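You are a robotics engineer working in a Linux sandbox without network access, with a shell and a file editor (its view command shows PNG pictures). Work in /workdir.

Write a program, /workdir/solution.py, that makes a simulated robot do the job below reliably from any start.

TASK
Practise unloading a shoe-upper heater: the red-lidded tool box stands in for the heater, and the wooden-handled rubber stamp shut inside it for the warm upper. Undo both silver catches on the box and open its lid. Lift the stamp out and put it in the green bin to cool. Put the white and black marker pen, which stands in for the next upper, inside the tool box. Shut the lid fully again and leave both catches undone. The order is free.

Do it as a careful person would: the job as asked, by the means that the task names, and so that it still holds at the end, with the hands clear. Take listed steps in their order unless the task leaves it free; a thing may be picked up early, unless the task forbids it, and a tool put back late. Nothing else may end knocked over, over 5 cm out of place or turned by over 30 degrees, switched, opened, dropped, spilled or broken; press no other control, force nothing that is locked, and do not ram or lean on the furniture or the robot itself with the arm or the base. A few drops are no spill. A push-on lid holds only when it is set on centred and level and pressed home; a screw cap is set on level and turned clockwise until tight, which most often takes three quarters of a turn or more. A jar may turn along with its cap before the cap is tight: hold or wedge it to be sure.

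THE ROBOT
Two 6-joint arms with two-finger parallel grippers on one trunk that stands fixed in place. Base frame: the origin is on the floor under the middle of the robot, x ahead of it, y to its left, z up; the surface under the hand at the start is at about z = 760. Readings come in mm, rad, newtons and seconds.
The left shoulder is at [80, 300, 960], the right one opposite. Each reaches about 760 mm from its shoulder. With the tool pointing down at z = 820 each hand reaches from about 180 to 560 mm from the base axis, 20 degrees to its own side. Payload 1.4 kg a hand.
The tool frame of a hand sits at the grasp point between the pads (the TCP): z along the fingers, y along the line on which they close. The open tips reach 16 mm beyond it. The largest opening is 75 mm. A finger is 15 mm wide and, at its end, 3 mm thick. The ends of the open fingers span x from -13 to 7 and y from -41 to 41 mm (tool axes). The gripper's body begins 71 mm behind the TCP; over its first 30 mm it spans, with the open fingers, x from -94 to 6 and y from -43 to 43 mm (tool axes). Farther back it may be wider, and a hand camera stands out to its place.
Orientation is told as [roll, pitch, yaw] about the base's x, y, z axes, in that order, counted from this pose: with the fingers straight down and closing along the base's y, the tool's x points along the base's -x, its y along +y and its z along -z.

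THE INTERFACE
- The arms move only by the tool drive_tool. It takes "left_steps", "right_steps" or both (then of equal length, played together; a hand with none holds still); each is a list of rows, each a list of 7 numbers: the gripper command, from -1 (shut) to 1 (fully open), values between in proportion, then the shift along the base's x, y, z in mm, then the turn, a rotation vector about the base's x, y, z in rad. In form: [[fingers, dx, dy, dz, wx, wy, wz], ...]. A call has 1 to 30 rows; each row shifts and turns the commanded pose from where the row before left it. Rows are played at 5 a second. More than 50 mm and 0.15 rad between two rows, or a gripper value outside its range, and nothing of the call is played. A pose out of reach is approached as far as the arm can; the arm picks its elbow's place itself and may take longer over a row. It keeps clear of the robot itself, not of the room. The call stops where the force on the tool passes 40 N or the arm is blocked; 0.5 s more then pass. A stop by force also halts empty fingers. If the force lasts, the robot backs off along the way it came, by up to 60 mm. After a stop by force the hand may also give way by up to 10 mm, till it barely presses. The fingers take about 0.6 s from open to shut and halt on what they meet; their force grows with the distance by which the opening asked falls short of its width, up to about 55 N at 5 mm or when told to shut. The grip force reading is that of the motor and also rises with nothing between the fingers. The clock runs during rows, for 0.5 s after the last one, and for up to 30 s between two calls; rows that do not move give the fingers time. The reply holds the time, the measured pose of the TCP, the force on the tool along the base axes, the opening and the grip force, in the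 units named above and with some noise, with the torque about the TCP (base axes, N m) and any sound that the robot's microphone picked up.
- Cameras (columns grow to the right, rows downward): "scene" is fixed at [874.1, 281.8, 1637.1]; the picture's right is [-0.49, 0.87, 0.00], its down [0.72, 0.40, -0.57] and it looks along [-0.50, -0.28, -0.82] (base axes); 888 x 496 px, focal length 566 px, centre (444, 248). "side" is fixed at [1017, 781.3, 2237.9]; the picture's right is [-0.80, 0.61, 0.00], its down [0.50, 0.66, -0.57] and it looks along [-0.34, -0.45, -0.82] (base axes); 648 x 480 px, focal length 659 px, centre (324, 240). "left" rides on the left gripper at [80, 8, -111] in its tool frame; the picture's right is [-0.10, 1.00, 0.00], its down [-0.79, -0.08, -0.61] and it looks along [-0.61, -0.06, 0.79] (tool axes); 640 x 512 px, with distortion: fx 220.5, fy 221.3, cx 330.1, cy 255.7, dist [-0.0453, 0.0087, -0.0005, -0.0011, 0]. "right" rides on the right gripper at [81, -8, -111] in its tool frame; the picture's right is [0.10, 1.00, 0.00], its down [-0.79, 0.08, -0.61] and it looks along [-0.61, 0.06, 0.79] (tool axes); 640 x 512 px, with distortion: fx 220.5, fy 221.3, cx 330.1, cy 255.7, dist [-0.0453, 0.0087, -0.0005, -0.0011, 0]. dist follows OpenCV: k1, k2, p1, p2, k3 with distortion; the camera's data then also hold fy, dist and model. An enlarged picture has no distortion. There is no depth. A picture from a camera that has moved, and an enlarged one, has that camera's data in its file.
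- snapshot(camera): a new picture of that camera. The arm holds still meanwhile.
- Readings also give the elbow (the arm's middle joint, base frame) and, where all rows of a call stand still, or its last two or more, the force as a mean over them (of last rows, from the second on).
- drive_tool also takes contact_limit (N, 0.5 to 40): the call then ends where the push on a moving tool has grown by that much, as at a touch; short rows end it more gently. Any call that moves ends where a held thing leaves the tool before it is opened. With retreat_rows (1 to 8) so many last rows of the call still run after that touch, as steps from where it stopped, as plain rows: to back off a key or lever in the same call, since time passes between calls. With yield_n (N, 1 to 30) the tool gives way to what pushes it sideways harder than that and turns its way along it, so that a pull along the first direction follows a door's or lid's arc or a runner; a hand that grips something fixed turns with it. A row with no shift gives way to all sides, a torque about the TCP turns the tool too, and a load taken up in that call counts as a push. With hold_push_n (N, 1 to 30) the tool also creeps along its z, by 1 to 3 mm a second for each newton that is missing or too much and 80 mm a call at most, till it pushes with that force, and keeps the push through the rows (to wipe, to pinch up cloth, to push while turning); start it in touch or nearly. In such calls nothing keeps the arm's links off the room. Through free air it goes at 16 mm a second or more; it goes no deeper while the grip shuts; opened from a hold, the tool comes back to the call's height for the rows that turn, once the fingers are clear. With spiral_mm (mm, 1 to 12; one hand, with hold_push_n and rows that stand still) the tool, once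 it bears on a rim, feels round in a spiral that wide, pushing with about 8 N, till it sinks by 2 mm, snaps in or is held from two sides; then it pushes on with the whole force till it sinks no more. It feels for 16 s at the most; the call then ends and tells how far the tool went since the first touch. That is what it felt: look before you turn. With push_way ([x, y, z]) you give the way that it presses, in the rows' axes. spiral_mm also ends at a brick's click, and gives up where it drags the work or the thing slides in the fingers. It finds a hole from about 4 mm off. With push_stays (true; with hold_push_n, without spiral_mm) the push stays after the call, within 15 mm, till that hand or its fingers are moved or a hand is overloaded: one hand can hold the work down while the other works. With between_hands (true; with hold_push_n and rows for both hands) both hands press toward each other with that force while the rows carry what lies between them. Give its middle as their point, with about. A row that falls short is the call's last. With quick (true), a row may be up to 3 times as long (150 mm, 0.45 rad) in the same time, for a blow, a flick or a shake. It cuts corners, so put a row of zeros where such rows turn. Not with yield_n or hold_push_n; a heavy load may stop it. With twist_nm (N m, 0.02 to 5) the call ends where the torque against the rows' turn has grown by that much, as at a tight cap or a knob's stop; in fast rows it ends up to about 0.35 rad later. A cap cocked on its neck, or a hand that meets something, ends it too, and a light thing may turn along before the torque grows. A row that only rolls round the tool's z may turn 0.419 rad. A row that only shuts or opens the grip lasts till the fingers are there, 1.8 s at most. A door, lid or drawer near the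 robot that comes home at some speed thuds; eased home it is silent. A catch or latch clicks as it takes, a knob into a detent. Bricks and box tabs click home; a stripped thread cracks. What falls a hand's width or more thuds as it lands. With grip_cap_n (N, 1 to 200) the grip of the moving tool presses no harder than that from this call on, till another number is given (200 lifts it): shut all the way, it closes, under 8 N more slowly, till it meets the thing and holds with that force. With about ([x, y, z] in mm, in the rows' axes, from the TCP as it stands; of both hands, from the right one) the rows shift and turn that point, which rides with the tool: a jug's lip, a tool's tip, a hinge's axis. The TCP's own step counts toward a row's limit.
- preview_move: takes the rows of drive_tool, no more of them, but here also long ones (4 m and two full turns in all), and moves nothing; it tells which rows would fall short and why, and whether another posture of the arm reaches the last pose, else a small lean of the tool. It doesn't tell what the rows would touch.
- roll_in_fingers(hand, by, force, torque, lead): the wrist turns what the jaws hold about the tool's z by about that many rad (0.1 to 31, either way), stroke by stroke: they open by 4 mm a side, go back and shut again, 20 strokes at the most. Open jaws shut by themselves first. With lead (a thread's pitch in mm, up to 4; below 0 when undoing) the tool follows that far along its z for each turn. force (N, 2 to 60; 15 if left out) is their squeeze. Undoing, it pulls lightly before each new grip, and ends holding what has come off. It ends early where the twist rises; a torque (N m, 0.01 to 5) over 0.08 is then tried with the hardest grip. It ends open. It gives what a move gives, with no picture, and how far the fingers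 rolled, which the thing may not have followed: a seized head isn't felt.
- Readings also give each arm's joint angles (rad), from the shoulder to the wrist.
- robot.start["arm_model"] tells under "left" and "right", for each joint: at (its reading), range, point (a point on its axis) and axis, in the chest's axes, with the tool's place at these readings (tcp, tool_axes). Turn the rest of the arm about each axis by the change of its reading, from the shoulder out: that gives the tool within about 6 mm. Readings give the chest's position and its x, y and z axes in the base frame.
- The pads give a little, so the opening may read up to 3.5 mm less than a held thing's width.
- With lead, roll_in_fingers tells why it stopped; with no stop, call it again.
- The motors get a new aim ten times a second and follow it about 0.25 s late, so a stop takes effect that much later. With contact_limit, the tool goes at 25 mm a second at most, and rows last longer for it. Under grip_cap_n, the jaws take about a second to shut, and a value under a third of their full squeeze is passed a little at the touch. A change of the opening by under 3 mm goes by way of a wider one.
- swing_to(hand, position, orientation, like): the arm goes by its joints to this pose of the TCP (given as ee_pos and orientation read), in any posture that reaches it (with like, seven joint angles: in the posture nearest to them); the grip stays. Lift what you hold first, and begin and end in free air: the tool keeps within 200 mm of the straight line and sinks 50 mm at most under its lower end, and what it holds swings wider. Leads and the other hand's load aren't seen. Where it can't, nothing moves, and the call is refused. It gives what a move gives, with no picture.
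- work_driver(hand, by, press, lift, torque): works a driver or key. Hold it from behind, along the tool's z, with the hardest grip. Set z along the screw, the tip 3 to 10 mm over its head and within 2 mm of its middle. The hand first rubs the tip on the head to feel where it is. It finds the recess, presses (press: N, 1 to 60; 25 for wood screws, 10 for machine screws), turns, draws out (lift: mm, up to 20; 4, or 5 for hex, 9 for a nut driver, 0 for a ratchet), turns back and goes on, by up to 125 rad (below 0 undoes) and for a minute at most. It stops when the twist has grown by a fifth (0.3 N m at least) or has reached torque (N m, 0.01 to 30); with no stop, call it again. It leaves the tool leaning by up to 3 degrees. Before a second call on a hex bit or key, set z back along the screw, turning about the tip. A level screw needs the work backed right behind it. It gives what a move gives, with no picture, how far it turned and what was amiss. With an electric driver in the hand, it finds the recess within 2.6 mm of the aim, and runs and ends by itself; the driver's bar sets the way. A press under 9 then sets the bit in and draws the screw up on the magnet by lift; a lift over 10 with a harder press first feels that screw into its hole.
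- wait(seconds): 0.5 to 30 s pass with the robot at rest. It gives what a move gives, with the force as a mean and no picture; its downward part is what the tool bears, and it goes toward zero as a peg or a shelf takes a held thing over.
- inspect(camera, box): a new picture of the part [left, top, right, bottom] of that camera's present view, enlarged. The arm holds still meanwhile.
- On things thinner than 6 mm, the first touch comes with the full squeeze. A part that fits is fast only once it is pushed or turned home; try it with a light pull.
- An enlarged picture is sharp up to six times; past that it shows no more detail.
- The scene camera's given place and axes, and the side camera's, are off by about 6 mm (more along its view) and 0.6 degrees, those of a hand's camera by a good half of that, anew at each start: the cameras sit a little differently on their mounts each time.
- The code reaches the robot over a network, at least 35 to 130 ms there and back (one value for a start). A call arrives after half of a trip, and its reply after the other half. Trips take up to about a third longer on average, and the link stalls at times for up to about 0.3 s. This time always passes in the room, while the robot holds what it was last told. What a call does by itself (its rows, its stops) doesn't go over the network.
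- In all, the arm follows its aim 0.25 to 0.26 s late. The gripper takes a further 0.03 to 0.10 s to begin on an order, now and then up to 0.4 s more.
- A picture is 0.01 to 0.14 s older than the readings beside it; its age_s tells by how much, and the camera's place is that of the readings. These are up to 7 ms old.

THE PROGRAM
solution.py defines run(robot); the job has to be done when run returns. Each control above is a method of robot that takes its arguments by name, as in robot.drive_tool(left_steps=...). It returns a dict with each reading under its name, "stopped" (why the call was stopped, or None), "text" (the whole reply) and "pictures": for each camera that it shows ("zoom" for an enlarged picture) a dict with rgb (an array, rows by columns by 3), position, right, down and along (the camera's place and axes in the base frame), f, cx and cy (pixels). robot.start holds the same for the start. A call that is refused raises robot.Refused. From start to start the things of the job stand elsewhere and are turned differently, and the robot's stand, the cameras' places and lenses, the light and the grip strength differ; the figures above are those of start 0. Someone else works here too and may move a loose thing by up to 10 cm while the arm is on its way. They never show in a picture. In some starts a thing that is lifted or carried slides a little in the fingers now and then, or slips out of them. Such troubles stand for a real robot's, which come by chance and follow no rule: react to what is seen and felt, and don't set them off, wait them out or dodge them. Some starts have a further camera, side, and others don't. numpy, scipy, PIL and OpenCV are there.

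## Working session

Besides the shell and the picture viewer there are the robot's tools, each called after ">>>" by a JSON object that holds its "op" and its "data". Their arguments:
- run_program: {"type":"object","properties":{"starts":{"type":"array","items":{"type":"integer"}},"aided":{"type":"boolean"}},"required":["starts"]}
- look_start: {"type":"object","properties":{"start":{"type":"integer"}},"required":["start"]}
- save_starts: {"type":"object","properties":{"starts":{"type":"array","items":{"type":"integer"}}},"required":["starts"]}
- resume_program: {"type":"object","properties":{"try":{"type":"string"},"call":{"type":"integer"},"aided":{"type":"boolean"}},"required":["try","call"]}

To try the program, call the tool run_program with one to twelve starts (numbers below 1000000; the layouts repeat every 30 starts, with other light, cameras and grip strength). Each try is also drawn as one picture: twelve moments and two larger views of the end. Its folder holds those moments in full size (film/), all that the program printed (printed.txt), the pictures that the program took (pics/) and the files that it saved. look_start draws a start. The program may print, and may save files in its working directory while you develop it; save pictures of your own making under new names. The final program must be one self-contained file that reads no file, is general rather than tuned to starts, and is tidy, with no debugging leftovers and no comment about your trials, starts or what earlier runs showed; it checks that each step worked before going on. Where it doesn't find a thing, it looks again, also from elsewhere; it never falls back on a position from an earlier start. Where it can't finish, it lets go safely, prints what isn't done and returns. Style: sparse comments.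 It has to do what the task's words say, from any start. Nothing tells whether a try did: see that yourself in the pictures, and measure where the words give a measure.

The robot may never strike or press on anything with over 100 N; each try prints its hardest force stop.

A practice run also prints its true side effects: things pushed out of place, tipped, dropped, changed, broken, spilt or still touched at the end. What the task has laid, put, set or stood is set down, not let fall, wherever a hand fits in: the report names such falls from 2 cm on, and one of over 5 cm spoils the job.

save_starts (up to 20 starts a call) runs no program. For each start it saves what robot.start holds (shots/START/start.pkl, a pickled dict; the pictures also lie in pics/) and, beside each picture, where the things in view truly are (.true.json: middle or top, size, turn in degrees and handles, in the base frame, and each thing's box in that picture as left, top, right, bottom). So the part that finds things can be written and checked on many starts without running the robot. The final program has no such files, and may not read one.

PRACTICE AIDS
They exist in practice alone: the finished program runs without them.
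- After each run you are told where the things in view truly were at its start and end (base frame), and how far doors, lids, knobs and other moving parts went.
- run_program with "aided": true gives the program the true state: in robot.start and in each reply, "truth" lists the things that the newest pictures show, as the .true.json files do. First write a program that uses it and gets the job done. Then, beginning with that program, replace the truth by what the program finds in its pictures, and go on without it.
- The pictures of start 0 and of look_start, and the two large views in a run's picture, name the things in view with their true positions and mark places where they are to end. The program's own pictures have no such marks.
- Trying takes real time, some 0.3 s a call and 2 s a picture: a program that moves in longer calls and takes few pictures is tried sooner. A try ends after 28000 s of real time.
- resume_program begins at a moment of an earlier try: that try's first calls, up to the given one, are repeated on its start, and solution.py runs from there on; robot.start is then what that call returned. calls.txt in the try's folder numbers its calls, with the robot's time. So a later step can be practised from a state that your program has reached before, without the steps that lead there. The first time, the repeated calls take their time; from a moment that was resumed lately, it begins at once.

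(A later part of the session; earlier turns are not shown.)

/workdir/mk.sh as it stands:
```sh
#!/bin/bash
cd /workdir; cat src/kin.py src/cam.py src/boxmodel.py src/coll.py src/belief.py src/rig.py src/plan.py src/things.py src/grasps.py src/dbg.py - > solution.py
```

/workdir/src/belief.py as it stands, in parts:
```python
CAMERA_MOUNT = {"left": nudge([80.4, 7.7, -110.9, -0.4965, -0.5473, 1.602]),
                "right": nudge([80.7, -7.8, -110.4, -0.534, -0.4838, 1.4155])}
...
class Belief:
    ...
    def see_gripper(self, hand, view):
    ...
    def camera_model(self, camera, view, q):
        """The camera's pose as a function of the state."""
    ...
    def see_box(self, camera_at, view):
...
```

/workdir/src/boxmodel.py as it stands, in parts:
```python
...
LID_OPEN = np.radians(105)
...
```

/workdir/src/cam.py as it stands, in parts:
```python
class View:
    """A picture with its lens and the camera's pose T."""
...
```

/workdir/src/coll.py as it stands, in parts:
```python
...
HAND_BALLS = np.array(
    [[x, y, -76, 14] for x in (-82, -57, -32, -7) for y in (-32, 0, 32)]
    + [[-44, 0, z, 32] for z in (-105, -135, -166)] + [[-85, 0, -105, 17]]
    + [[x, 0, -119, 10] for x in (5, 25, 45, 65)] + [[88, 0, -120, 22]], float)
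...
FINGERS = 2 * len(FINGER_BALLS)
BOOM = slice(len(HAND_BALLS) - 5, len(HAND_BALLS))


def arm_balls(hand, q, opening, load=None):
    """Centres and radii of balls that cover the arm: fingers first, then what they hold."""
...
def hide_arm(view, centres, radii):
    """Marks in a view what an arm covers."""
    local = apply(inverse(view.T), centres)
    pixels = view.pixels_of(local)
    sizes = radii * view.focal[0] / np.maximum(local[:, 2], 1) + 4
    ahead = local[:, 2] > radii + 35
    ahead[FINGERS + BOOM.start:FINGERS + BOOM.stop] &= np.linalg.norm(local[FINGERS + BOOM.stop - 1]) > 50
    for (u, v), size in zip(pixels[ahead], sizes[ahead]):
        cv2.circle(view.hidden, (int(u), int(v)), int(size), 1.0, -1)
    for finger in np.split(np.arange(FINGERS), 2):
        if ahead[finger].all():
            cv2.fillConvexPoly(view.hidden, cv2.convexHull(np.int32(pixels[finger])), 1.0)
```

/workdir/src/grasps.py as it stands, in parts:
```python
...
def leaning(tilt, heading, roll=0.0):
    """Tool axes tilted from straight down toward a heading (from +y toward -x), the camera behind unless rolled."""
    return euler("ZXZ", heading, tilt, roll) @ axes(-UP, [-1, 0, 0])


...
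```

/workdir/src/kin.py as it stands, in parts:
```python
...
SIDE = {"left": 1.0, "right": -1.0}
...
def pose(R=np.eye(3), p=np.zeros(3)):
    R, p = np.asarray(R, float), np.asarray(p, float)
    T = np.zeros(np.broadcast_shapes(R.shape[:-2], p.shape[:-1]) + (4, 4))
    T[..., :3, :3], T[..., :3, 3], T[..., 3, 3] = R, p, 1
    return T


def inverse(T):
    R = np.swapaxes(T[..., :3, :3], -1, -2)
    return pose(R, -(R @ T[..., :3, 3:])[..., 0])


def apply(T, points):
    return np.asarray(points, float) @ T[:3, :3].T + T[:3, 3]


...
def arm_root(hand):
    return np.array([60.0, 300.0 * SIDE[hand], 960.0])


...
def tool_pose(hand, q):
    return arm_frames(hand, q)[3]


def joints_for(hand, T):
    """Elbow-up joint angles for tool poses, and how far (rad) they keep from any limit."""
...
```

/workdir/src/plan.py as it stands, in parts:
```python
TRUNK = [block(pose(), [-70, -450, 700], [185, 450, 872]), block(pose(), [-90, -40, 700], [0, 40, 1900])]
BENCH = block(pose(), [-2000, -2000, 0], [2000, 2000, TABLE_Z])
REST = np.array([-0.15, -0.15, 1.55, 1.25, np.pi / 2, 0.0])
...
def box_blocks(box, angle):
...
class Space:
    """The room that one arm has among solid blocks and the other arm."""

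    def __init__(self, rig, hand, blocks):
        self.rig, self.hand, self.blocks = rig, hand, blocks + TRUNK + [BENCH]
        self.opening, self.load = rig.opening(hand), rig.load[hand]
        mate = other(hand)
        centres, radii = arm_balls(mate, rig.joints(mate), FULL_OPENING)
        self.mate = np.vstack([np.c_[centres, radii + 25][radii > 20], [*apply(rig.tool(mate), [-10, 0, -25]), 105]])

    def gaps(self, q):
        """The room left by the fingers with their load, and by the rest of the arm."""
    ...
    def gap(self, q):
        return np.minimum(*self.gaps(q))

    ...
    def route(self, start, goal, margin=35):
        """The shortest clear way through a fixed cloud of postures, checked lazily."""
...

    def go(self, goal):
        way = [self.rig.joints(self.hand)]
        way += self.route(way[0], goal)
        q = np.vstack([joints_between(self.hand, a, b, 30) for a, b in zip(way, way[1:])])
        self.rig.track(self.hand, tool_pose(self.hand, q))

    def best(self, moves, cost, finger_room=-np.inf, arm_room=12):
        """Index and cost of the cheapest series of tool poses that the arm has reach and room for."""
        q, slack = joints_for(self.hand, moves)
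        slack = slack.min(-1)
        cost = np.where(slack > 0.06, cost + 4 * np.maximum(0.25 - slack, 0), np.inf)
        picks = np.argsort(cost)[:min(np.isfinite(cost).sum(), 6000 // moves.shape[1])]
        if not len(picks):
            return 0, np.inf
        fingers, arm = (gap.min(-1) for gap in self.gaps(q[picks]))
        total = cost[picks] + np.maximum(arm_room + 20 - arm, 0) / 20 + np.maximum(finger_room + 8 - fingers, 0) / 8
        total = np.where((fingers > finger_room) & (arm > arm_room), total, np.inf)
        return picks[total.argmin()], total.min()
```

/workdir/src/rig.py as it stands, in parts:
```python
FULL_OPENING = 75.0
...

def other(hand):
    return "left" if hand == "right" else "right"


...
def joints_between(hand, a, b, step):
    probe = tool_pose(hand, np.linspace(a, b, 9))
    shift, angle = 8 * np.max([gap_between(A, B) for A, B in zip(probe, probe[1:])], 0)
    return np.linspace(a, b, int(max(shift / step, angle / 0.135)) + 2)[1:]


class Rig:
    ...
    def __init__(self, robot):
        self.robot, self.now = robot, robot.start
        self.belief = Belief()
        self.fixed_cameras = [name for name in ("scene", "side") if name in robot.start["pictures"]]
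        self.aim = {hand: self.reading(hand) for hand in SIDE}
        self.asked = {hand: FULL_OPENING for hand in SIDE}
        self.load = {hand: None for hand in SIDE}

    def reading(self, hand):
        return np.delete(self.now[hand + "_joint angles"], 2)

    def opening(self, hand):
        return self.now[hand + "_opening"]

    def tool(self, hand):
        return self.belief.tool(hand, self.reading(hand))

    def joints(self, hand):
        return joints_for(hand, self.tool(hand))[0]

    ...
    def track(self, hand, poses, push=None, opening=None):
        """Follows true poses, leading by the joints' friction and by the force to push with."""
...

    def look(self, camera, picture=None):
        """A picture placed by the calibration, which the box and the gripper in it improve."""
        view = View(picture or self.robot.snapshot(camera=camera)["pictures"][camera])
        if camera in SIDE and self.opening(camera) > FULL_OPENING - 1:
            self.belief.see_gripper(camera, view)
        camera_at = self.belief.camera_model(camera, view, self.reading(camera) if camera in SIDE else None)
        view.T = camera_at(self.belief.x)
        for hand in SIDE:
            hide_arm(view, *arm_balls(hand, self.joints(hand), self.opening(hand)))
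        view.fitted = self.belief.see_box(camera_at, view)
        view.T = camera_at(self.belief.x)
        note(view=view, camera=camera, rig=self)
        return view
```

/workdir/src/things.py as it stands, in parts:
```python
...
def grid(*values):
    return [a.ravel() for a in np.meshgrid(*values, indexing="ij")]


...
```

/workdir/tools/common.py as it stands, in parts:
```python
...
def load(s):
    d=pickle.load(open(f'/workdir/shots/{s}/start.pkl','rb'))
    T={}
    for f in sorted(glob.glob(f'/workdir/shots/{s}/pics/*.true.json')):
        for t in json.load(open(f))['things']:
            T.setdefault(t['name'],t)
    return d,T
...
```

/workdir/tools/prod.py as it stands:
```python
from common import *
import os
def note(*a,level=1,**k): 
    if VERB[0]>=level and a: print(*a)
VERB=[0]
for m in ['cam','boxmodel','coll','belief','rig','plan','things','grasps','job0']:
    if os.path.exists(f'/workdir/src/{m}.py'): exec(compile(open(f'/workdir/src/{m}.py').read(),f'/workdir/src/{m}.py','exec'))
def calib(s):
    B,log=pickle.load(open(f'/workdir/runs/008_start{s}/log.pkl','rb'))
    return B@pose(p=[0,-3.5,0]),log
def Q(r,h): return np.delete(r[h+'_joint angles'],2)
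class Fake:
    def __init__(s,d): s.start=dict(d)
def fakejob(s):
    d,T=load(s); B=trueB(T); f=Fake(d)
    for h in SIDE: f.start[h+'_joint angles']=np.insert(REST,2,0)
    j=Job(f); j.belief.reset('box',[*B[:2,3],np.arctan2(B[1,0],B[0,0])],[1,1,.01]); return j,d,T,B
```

```bash
cd /workdir/tools && cat > t3.py <<'E'
from prod import *
x,y,tilt,hd,roll=grid(np.arange(-100,101,25),np.arange(-60,61,15),np.arange(0,46,5),np.arange(-60,61,15),np.arange(-180,180,15))
p=np.c_[x,y,15+tilt/6]; ang=np.c_[tilt,hd,roll]
M=pose(leaning(*ang.T),p)
for s in (0,2,5,10,11,13,17,18,20,4,27):
    j,d,T,B=fakejob(s); Bi=inverse(B)
    sp=Space(j.rig,'left',box_blocks(B,LID_OPEN)); sp.opening=30
    q,sl=joints_for('left',B@M); k=np.nonzero(sl>0.12)[0]
    f,a=np.concatenate([sp.gaps(q[k[i:i+5000]]) for i in range(0,len(k),5000)],1)
    ok=(f>-8)&(a>10); kk=k[ok]
    print(s,apply(Bi,arm_root('left'))[:2].round(),len(k),len(kk))
    low=np.nonzero(ok)[0]
    for i in low[np.argsort(-a[low])][:3]:
        R=M[k[i],:3,:3]; print('    ',p[k[i]].round(),ang[k[i]].round(),'gap',a[i].round(),f[i].round(),'slack',sl[k[i]].round(2),'y',R[:,1],'x',R[:,0])
E
time python3 t3.py
```

```text
0 [ 195. -535.] 51892 4384
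     [75. 30. 20.] [ 30 -45 -45] gap 47.0 -5.0 slack 0.28 y [-0.07  0.93  0.35] x [-0.93  0.07 -0.35]
     [-25.  30.  20.] [30 45 45] gap 47.0 -5.0 slack 0.4 y [-0.07 -0.93 -0.35] x [ 0.93  0.07 -0.35]
     [-50.  30.  20.] [30 45 45] gap 47.0 -5.0 slack 0.27 y [-0.07 -0.93 -0.35] x [ 0.93  0.07 -0.35]
2 [ 196. -484.] 78231 8855
     [-50.  15.  18.] [15 45 45] gap 48.0 -6.0 slack 0.25 y [-0.02 -0.98 -0.18] x [ 0.98  0.02 -0.18]
     [-25.  15.  18.] [15 45 45] gap 47.0 -6.0 slack 0.41 y [-0.02 -0.98 -0.18] x [ 0.98  0.02 -0.18]
     [-25.  30.  20.] [30 45 45] gap 47.0 -5.0 slack 0.83 y [-0.07 -0.93 -0.35] x [ 0.93  0.07 -0.35]
5 [ 196. -585.] 26902 835
     [75. 45. 21.] [ 35 -30 -60] gap 38.0 -6.0 slack 0.15 y [-0.08  0.86  0.5 ] x [-0.95  0.08 -0.29]
     [25. 45. 20.] [  30   15 -105] gap 38.0 -6.0 slack 0.17 y [0.03 0.88 0.48] x [-0.99 -0.03  0.13]
     [ 0. 30. 22.] [40 45 30] gap 37.0 -2.0 slack 0.19 y [-0.34 -0.88 -0.32] x [ 0.82 -0.12 -0.56]
10 [ 245. -484.] 65107 6197
     [ 0. 15. 18.] [15 45 45] gap 48.0 -6.0 slack 0.26 y [-0.02 -0.98 -0.18] x [ 0.98  0.02 -0.18]
     [75. 30. 20.] [ 30 -45 -45] gap 47.0 -5.0 slack 0.15 y [-0.07  0.93  0.35] x [-0.93  0.07 -0.35]
     [-75.  30.  20.] [30 45 45] gap 47.0 -5.0 slack 0.39 y [-0.07 -0.93 -0.35] x [ 0.93  0.07 -0.35]
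11 [ 146. -535.] 62770 6642
     [-75.  30.  20.] [30 45 45] gap 47.0 -5.0 slack 0.39 y [-0.07 -0.93 -0.35] x [ 0.93  0.07 -0.35]
     [25. 30. 20.] [ 30 -45 -45] gap 47.0 -5.0 slack 0.28 y [-0.07  0.93  0.35] x [-0.93  0.07 -0.35]
     [-50.  30.  20.] [30 45 45] gap 47.0 -5.0 slack 0.49 y [-0.07 -0.93 -0.35] x [ 0.93  0.07 -0.35]
13 [ 146. -485.] 89317 10923
     [75. 30. 20.] [ 30 -45 -45] gap 47.0 -5.0 slack 0.36 y [-0.07  0.93  0.35] x [-0.93  0.07 -0.35]
     [-75.  30.  20.] [30 45 45] gap 47.0 -5.0 slack 0.82 y [-0.07 -0.93 -0.35] x [ 0.93  0.07 -0.35]
     [25. 30. 20.] [ 30 -45 -45] gap 47.0 -5.0 slack 0.25 y [-0.07  0.93  0.35] x [-0.93  0.07 -0.35]
17 [ 145. -585.] 34420 1687
     [-25.  45.  22.] [40 45 45] gap 42.0 -4.0 slack 0.21 y [-0.12 -0.88 -0.45] x [ 0.88  0.12 -0.45]
     [50. 45. 20.] [ 30 -15 -75] gap 42.0 -5.0 slack 0.26 y [-0.03  0.88  0.48] x [-0.99  0.03 -0.13]
     [25. 45. 20.] [ 30 -15 -75] gap 42.0 -5.0 slack 0.19 y [-0.03  0.88  0.48] x [-0.99  0.03 -0.13]
18 [ 246. -535.] 40082 2449
     [75. 30. 20.] [ 30 -45 -45] gap 47.0 -5.0 slack 0.19 y [-0.07  0.93  0.35] x [-0.93  0.07 -0.35]
     [ 0. 15. 18.] [  15   30 -120] gap 47.0 -5.0 slack 0.13 y [0.01 0.97 0.22] x [-0.99 -0.01  0.13]
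     [ 0. 30. 18.] [ 20   0 -90] gap 46.0 -5.0 slack 0.13 y [-0.    0.94  0.34] x [-1. -0. -0.]
20 [ 296. -535.] 28936 1021
     [50. 45. 20.] [ 30 -15 -75] gap 42.0 -5.0 slack 0.14 y [-0.03  0.88  0.48] x [-0.99  0.03 -0.13]
     [ 0. 45. 21.] [35 45 60] gap 40.0 -6.0 slack 0.16 y [ 0.15 -0.86 -0.5 ] x [ 0.9   0.32 -0.29]
     [75. 45. 21.] [ 35 -30 -60] gap 38.0 -6.0 slack 0.16 y [-0.08  0.86  0.5 ] x [-0.95  0.08 -0.29]
4 [-200. -555.] 40085 2505
     [-75.  30.  20.] [30 45 45] gap 47.0 -5.0 slack 0.18 y [-0.07 -0.93 -0.35] x [ 0.93  0.07 -0.35]
     [-25.  30.  18.] [20  0 90] gap 46.0 -5.0 slack 0.23 y [-0.   -0.94 -0.34] x [ 1. -0. -0.]
     [-50.  30.  19.] [25 30 60] gap 46.0 -6.0 slack 0.24 y [-0.04 -0.93 -0.37] x [ 0.98  0.04 -0.21]
27 [-250. -505.] 53633 4382
     [-75.  30.  20.] [30 45 45] gap 47.0 -5.0 slack 0.16 y [-0.07 -0.93 -0.35] x [ 0.93  0.07 -0.35]
     [25. 30. 20.] [ 30 -45 -45] gap 47.0 -5.0 slack 0.45 y [-0.07  0.93  0.35] x [-0.93  0.07 -0.35]
     [50. 30. 20.] [ 30 -45 -45] gap 47.0 -5.0 slack 0.3 y [-0.07  0.93  0.35] x [-0.93  0.07 -0.35]
real	0m22.922s
user	0m39.218s
sys	0m0.294s
```

```bash
cd /workdir && ls runs/015_start0/pics | grep left.png | tr '\n' ' '; cat tools/sheet.py; grep -v fit runs/015_start0/notes.txt | head -50; cd tools; python3 sheet.py 015_start0 'pics/*left.png' 3 560 3:9
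```

```text
000_left.png 004_left.png 007_left.png 011_left.png 013_left.png 027_left.png 030_left.png 045_left.png 048_left.png 078_left.png 080_left.png 083_left.png 086_left.png import sys
from common import *
run,pat=sys.argv[1],sys.argv[2]
cols=int(sys.argv[3]) if len(sys.argv)>3 else 3
w=int(sys.argv[4]) if len(sys.argv)>4 else 500
sl=eval('np.s_['+sys.argv[5]+']') if len(sys.argv)>5 else np.s_[:]
d=glob.glob(f'/workdir/runs/{int(run):03d}_*')[0]
fs=list(np.array(sorted(glob.glob(d+'/'+pat)))[sl])
ims=[]
for f in fs:
    im=np.ascontiguousarray(cv2.imread(f)[...,::-1]); cv2.putText(im,f.split('/')[-1][:-4],(5,25),0,0.8,(255,255,0),2); ims.append(im)
h=int(w*max(i.shape[0]/i.shape[1] for i in ims))
save('/workdir/v/a.png',tile(ims,cols,(w,h))); print(len(fs))
10    settle 0 0.5
14 snap 6.5 [ 112.9 -138.5  131.3]
18 down [ 112.7 -140.1  106.3]
25    settle 1 1.2
29 snap 6.5 [-108.8 -146.8  120.5]
33 down [-110.9 -141.4  106.2]
41    settle 1 1.2
50 @ 45 lid 43.9 tip [  0.9 -19.3 268.3] inlid [-84.3 141.1] lag [-2.5 -7.7] 49.9 0.5 [575.0, 62.0]
52 @ 58 lid 54.9 tip [  0.5  20.5 294.2] inlid [-82.4 151.9] lag [-2.1 -5.9] 23.4 0.9 [574.0, 63.0]
54 @ pinch lid 58.6 tip [ -1.1  24.1 303.2] inlid [-89.6 147.4] lag [1.  0.5] 18.9 4.6 [569.0, 68.0]
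56 @ 70 lid 68.1 tip [ -1.5  56.9 322.1] inlid [-96.1 152.3] lag [-2.5 -4.3] 10.1 9.0 [568.0, 68.0]
58 @ 85 lid 82.1 tip [ -4.4 108.6 330.4] inlid [-98.1 154.9] lag [-3.7  1.3] 9.7 7.3 [568.0, 68.0]
60 @ 100 lid 96.8 tip [ -6.3 162.2 321.6] inlid [-96.9 156.4] lag [-2.5 -6.3] 15.1 6.3 [568.0, 68.0]
62 @ let go lid 105.0 tip [ -6.  163.4 310. ] inlid [-88.5 131.3] lag [-1.1 -0.7] 50.1 0.1 [568.0, 68.0]
69 checkpoint open 69
74 @ in lid 105.0 tip [ -5.5 185.4 307.1] inlid [-91.4 153.3] lag [-2.2  7.3] 45.0 0.1 [568.0, 68.0]
76 @ pinch lid 104.9 tip [ -5.3 186.  314.4] inlid [-98.6 152.4] lag [-1.5  1.4] 18.2 25.7 [568.0, 68.0]
79 @ 100 lid 100.0 tip [ -8.6 166.7 321.4] inlid [-99.  149.5] lag [  3.7 -17. ] 15.2 26.0 [568.0, 68.0]
81 @ 94 lid 93.9 tip [ -8.3 144.7 326.8] inlid [-98.9 148.8] lag [  2.9 -10.8] 13.2 21.4 [568.0, 68.0]
83 @ 86 lid 85.8 tip [ -6.9 115.7 330. ] inlid [-98.7 148.8] lag [ 2.4 -6.1] 11.4 26.3 [568.0, 68.0]
86 @ 75 lid 75.1 tip [ -4.4  76.9 328.1] inlid [-98.7 148.3] lag [ 4.3 -2.1] 10.6 6.7 [568.0, 68.0]
88 @ 60 lid 60.7 tip [ -3.5  26.7 307.7] inlid [-93.  144.7] lag [ 3.4 -1.9] 11.9 11.2 [568.0, 68.0]
90 @ loose lid 52.9 tip [ -1.6  26.1 295.3] inlid [-78.8 163.6] lag [ 2.3 -6.2] 28.1 0.4 [568.0, 68.0]
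92 @ 45 lid 36.1 tip [ -0.1 -16.6 249.3] inlid [-66.8 153. ] lag [  5.7 -32.9] 50.4 1.9 [564.0, 71.0]
94 @ 30 lid 27.0 tip [  0.6 -51.3 221.1] inlid [-78.2 139.1] lag [  4.3 -26.4] 75.2 0.0 [557.0, 78.0]
96 @ (25, 18) lid 23.7 tip [  1.4 -63.7 206.4] inlid [-82.5 131.3] lag [  2.4 -22.2] 75.2 0.1 [556.0, 80.0]
98 @ (12, 15) lid 14.0 tip [  3.  -80.4 168.8] inlid [-85.7 122.4] lag [ 0.8 -8.1] 75.2 0.0 [556.0, 80.0]
100 @ (3, 12) lid 5.5 tip [  2.5 -88.  136.3] inlid [-88.3 117.7] lag [-0.4 -6.1] 75.2 0.0 [556.0, 80.0]
102 @ (1.2, 9) lid 2.0 tip [  1.7 -93.8 124.5] inlid [-93.7 117.5] lag [-0.7 -6.5] 75.2 0.1 [556.0, 80.0]
104 @ (1, 4) lid 1.7 tip [  1.8 -97.5 124.4] inlid [-97.4 118.3] lag [  0.1 -13.8] 75.2 0.0 [556.0, 80.0]
106 @ (1, 0) lid 1.6 tip [   1.5 -101.4  124.7] inlid [-101.3  118.9] lag [  1.1 -12.5] 75.2 0.0 [555.0, 80.0]
108 @ (1, -4) lid 1.4 tip [   2.1 -104.9  125.7] inlid [-104.9  120.5] lag [  0.7 -14.6] 75.2 0.1 [555.0, 80.0]
110 @ (0, -6) lid 1.4 tip [   2.3 -106.6  124.6] inlid [-106.5  119.4] lag [ 1.7 -5.9] 75.2 0.2 [555.0, 80.0]
112 @ down lid 1.4 tip [   2.3 -106.9  123.7] inlid [-106.9  118.5] lag [5.6 7. ] 75.2 0.0 [555.0, 80.0]
113 heard thud
114 @ out lid -0.0 tip [   0.4 -140.9  133.6] inlid [-140.9  133.6] lag [2.4 0.2] 75.2 0.0 [554.0, 82.0]Traceback (most recent call last):
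  File "/workdir/tools/sheet.py", line 7, in <module>
    d=glob.glob(f'/workdir/runs/{int(run):03d}_*')[0]
                                 ~~~^^^^^
ValueError: invalid literal for int() with base 10: '015_start0'
```

View /workdir/v/a.png

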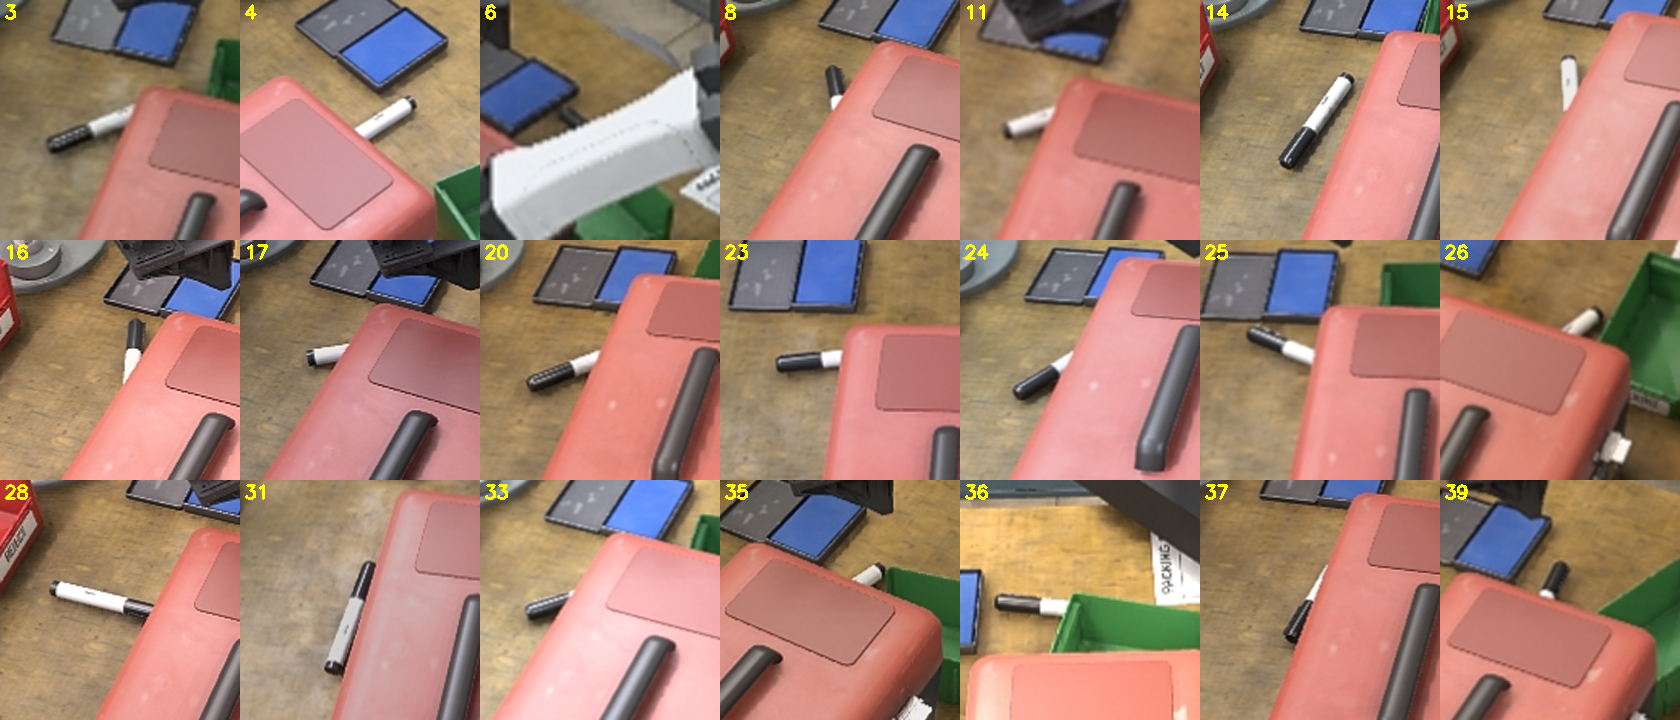

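```bash
cd /workdir/tools; python3 sheet.py 15 'pics/*left.png' 3 560 3:9
```

```text
6
```

View /workdir/v/a.png

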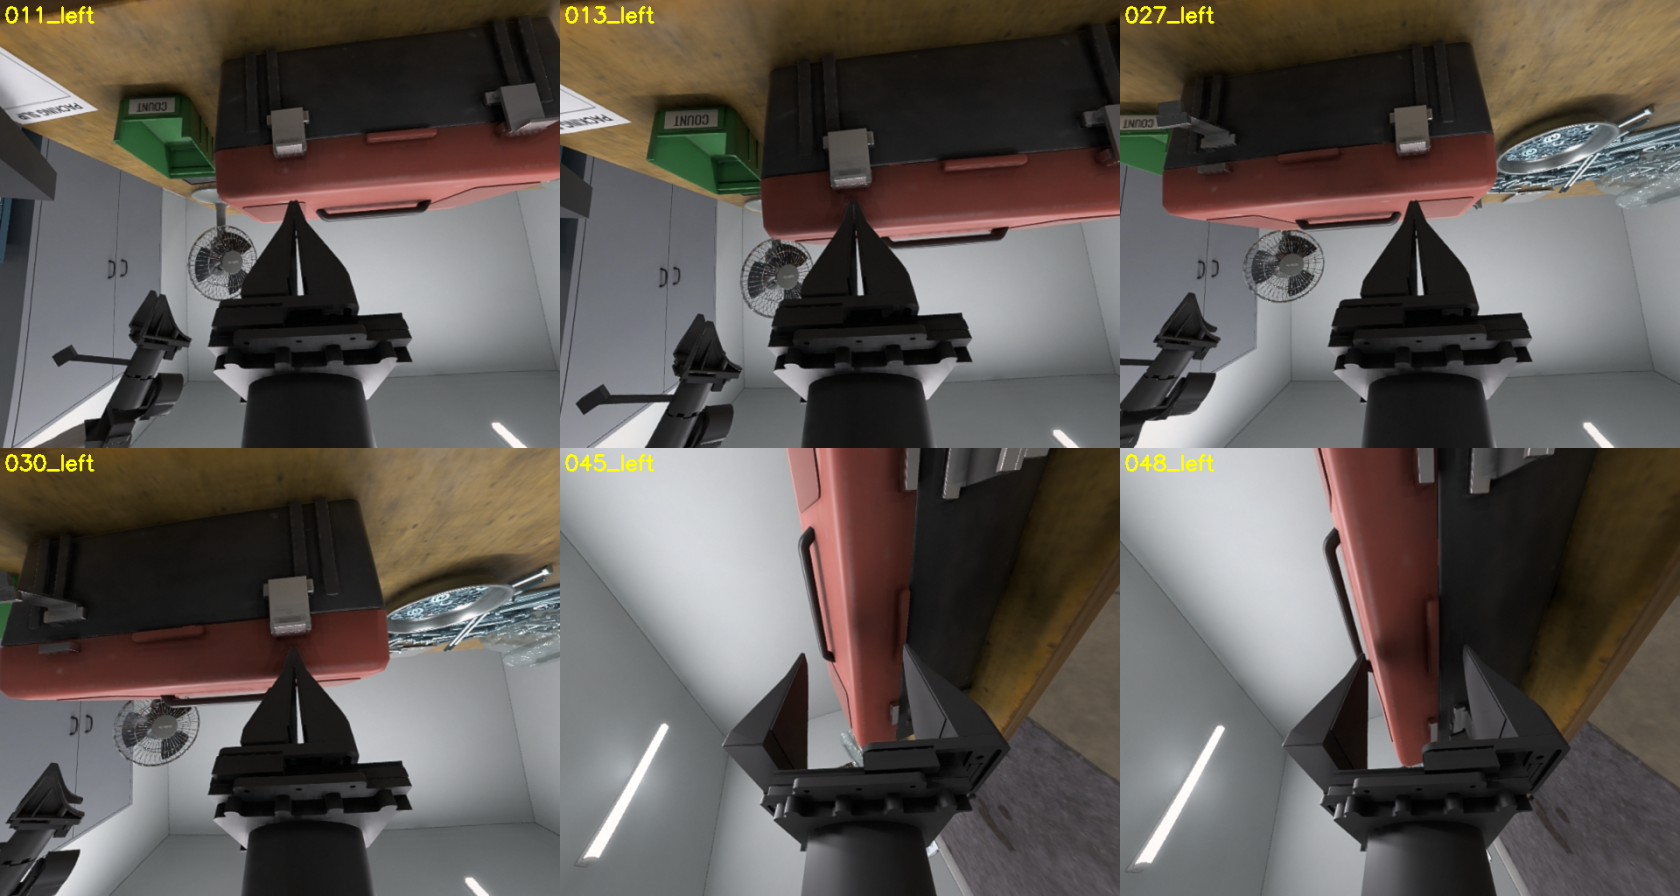

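```bash
cd /workdir && cp -r src src_v1 && python3 - <<'E'
import re
p=open('src/plan.py').read()
p=p.replace('''    def __init__(self, rig, hand, blocks):
        self.rig, self.hand, self.blocks = rig, hand, blocks + TRUNK + [BENCH]
        self.opening, self.load = rig.opening(hand), rig.load[hand]
        mate = other(hand)
        centres, radii = arm_balls(mate, rig.joints(mate), FULL_OPENING)
        self.mate = np.vstack([np.c_[centres, radii + 25][radii > 20], [*apply(rig.tool(mate), [-10, 0, -25]), 105]])
''','''    def __init__(self, rig, hand, blocks, mate_joints):
        self.rig, self.hand, self.blocks = rig, hand, blocks + TRUNK + [BENCH]
        self.opening, self.load = rig.opening(hand), bulk_of(rig.held[hand])
        centres, radii = arm_balls(other(hand), mate_joints, FULL_OPENING)
        fingers = apply(tool_pose(other(hand), mate_joints), [-10, 0, -25])
        self.mate = np.vstack([np.c_[centres, radii + 25][radii > 20], [*fingers, 105]])
''')
i=p.index('    def go(self')
p=p[:i]+'''    def go(self, goal):
        way = [self.rig.joints(self.hand)]
        way += self.route(way[0], goal)
        q = np.vstack([joints_between(self.hand, a, b, 30) for a, b in zip(way, way[1:])])
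        self.rig.track(self.hand, tool_pose(self.hand, q))

    def rate(self, moves, cost, finger_room=-np.inf, arm_room=12):
        """The cost of each series of tool poses, raised where reach or room is short; only the cheapest are finite."""
        q, slack = joints_for(self.hand, moves)
        slack = slack.min(-1)
        cost = np.where(slack > 0.06, cost + 4 * np.maximum(0.25 - slack, 0), np.inf)
        order, batch = np.argsort(cost)[:np.isfinite(cost).sum()], 1200 // moves.shape[1]
        total = np.full(len(cost), np.inf)
        for picks in (order[k:k + batch] for k in range(0, len(order), batch)):
            if cost[picks[0]] > total.min() + 1:
                break
            fingers, arm = (gap.min(-1) for gap in self.gaps(q[picks]))
            tight = np.maximum(arm_room + 20 - arm, 0) / 15 + np.maximum(finger_room + 8 - fingers, 0) / 8
            total[picks] = np.where((fingers > finger_room) & (arm > arm_room), cost[picks] + tight, np.inf)
        return total
'''
open('src/plan.py','w').write(p)

r=open('src/rig.py').read()
r=r.replace("self.load = {hand: None for hand in SIDE}","self.held = {hand: None for hand in SIDE}")
r=r.replace('''def other(hand):''','''Held = namedtuple("Held", "shape in_tool")


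def bulk_of(held):
    return held and np.c_[apply(held.in_tool, held.shape.balls[:, :3]), held.shape.balls[:, 3]]


def other(hand):''')
i=r.index('    def look(self')
r=r[:i]+'''    def look(self, camera, picture=None, calibrate=True):
        """A picture placed by the calibration, which the box and the gripper in it improve."""
        view = View(picture or self.picture(camera))
        if camera in SIDE and self.opening(camera) > FULL_OPENING - 1:
            self.belief.see_gripper(camera, view)
        camera_at = self.belief.camera_model(camera, view, self.reading(camera) if camera in SIDE else None)
        view.T = camera_at(self.belief.x)
        for hand in SIDE:
            hide_arm(view, *arm_balls(hand, self.joints(hand), self.opening(hand), bulk_of(self.held[hand])))
        view.fitted = calibrate and self.belief.see_box(camera_at, view)
        view.T = camera_at(self.belief.x)
        note(view=view, camera=camera, rig=self)
        return view

    def picture(self, camera):
        return self.robot.snapshot(camera=camera)["pictures"][camera]
'''
open('src/rig.py','w').write(r)

c=open('src/coll.py').read()
c=c.replace("BOOM = slice(len(HAND_BALLS) - 5, len(HAND_BALLS))\n","")
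c=c.replace('''    ahead = local[:, 2] > radii + 35
    ahead[FINGERS + BOOM.start:FINGERS + BOOM.stop] &= np.linalg.norm(local[FINGERS + BOOM.stop - 1]) > 50
''','''    ahead = local[:, 2] > radii + 35
''')
open('src/coll.py','w').write(c)
E
cd tools; cat > t4.py <<'E'
from prod import *
l=apply(inverse(CAMERA_MOUNT['left']),HAND_BALLS[:,:3]); print(np.c_[HAND_BALLS,l[:,2]-HAND_BALLS[:,3]])
for h in SIDE: print(tool_pose(h,REST))
E
python3 t4.py
```

```text
[[ -82.    -32.    -76.     14.    114.89]
 [ -82.      0.    -76.     14.    112.98]
 [ -82.     32.    -76.     14.    111.07]
 [ -57.    -32.    -76.     14.     99.66]
 [ -57.      0.    -76.     14.     97.75]
 [ -57.     32.    -76.     14.     95.84]
 [ -32.    -32.    -76.     14.     84.43]
 [ -32.      0.    -76.     14.     82.52]
 [ -32.     32.    -76.     14.     80.61]
 [  -7.    -32.    -76.     14.     69.21]
 [  -7.      0.    -76.     14.     67.3 ]
 [  -7.     32.    -76.     14.     65.39]
 [ -44.      0.   -105.     32.     48.9 ]
 [ -44.      0.   -135.     32.     25.17]
 [ -44.      0.   -166.     32.      0.66]
 [ -85.      0.   -105.     17.     88.87]
 [   5.      0.   -119.     10.     29.98]
 [  25.      0.   -119.     10.     17.8 ]
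 [  45.      0.   -119.     10.      5.62]
 [  65.      0.   -119.     10.     -6.57]
 [  88.      0.   -120.     22.    -33.37]]
[[  -0.87   -0.15    0.47  343.17]
 [  -0.13    0.99    0.07  342.8 ]
 [  -0.47    0.     -0.88 1089.18]
 [   0.      0.      0.      1.  ]]
[[  -0.87    0.15    0.47  343.17]
 [   0.13    0.99   -0.07 -342.8 ]
 [  -0.47   -0.     -0.88 1089.18]
 [   0.      0.      0.      1.  ]]
```

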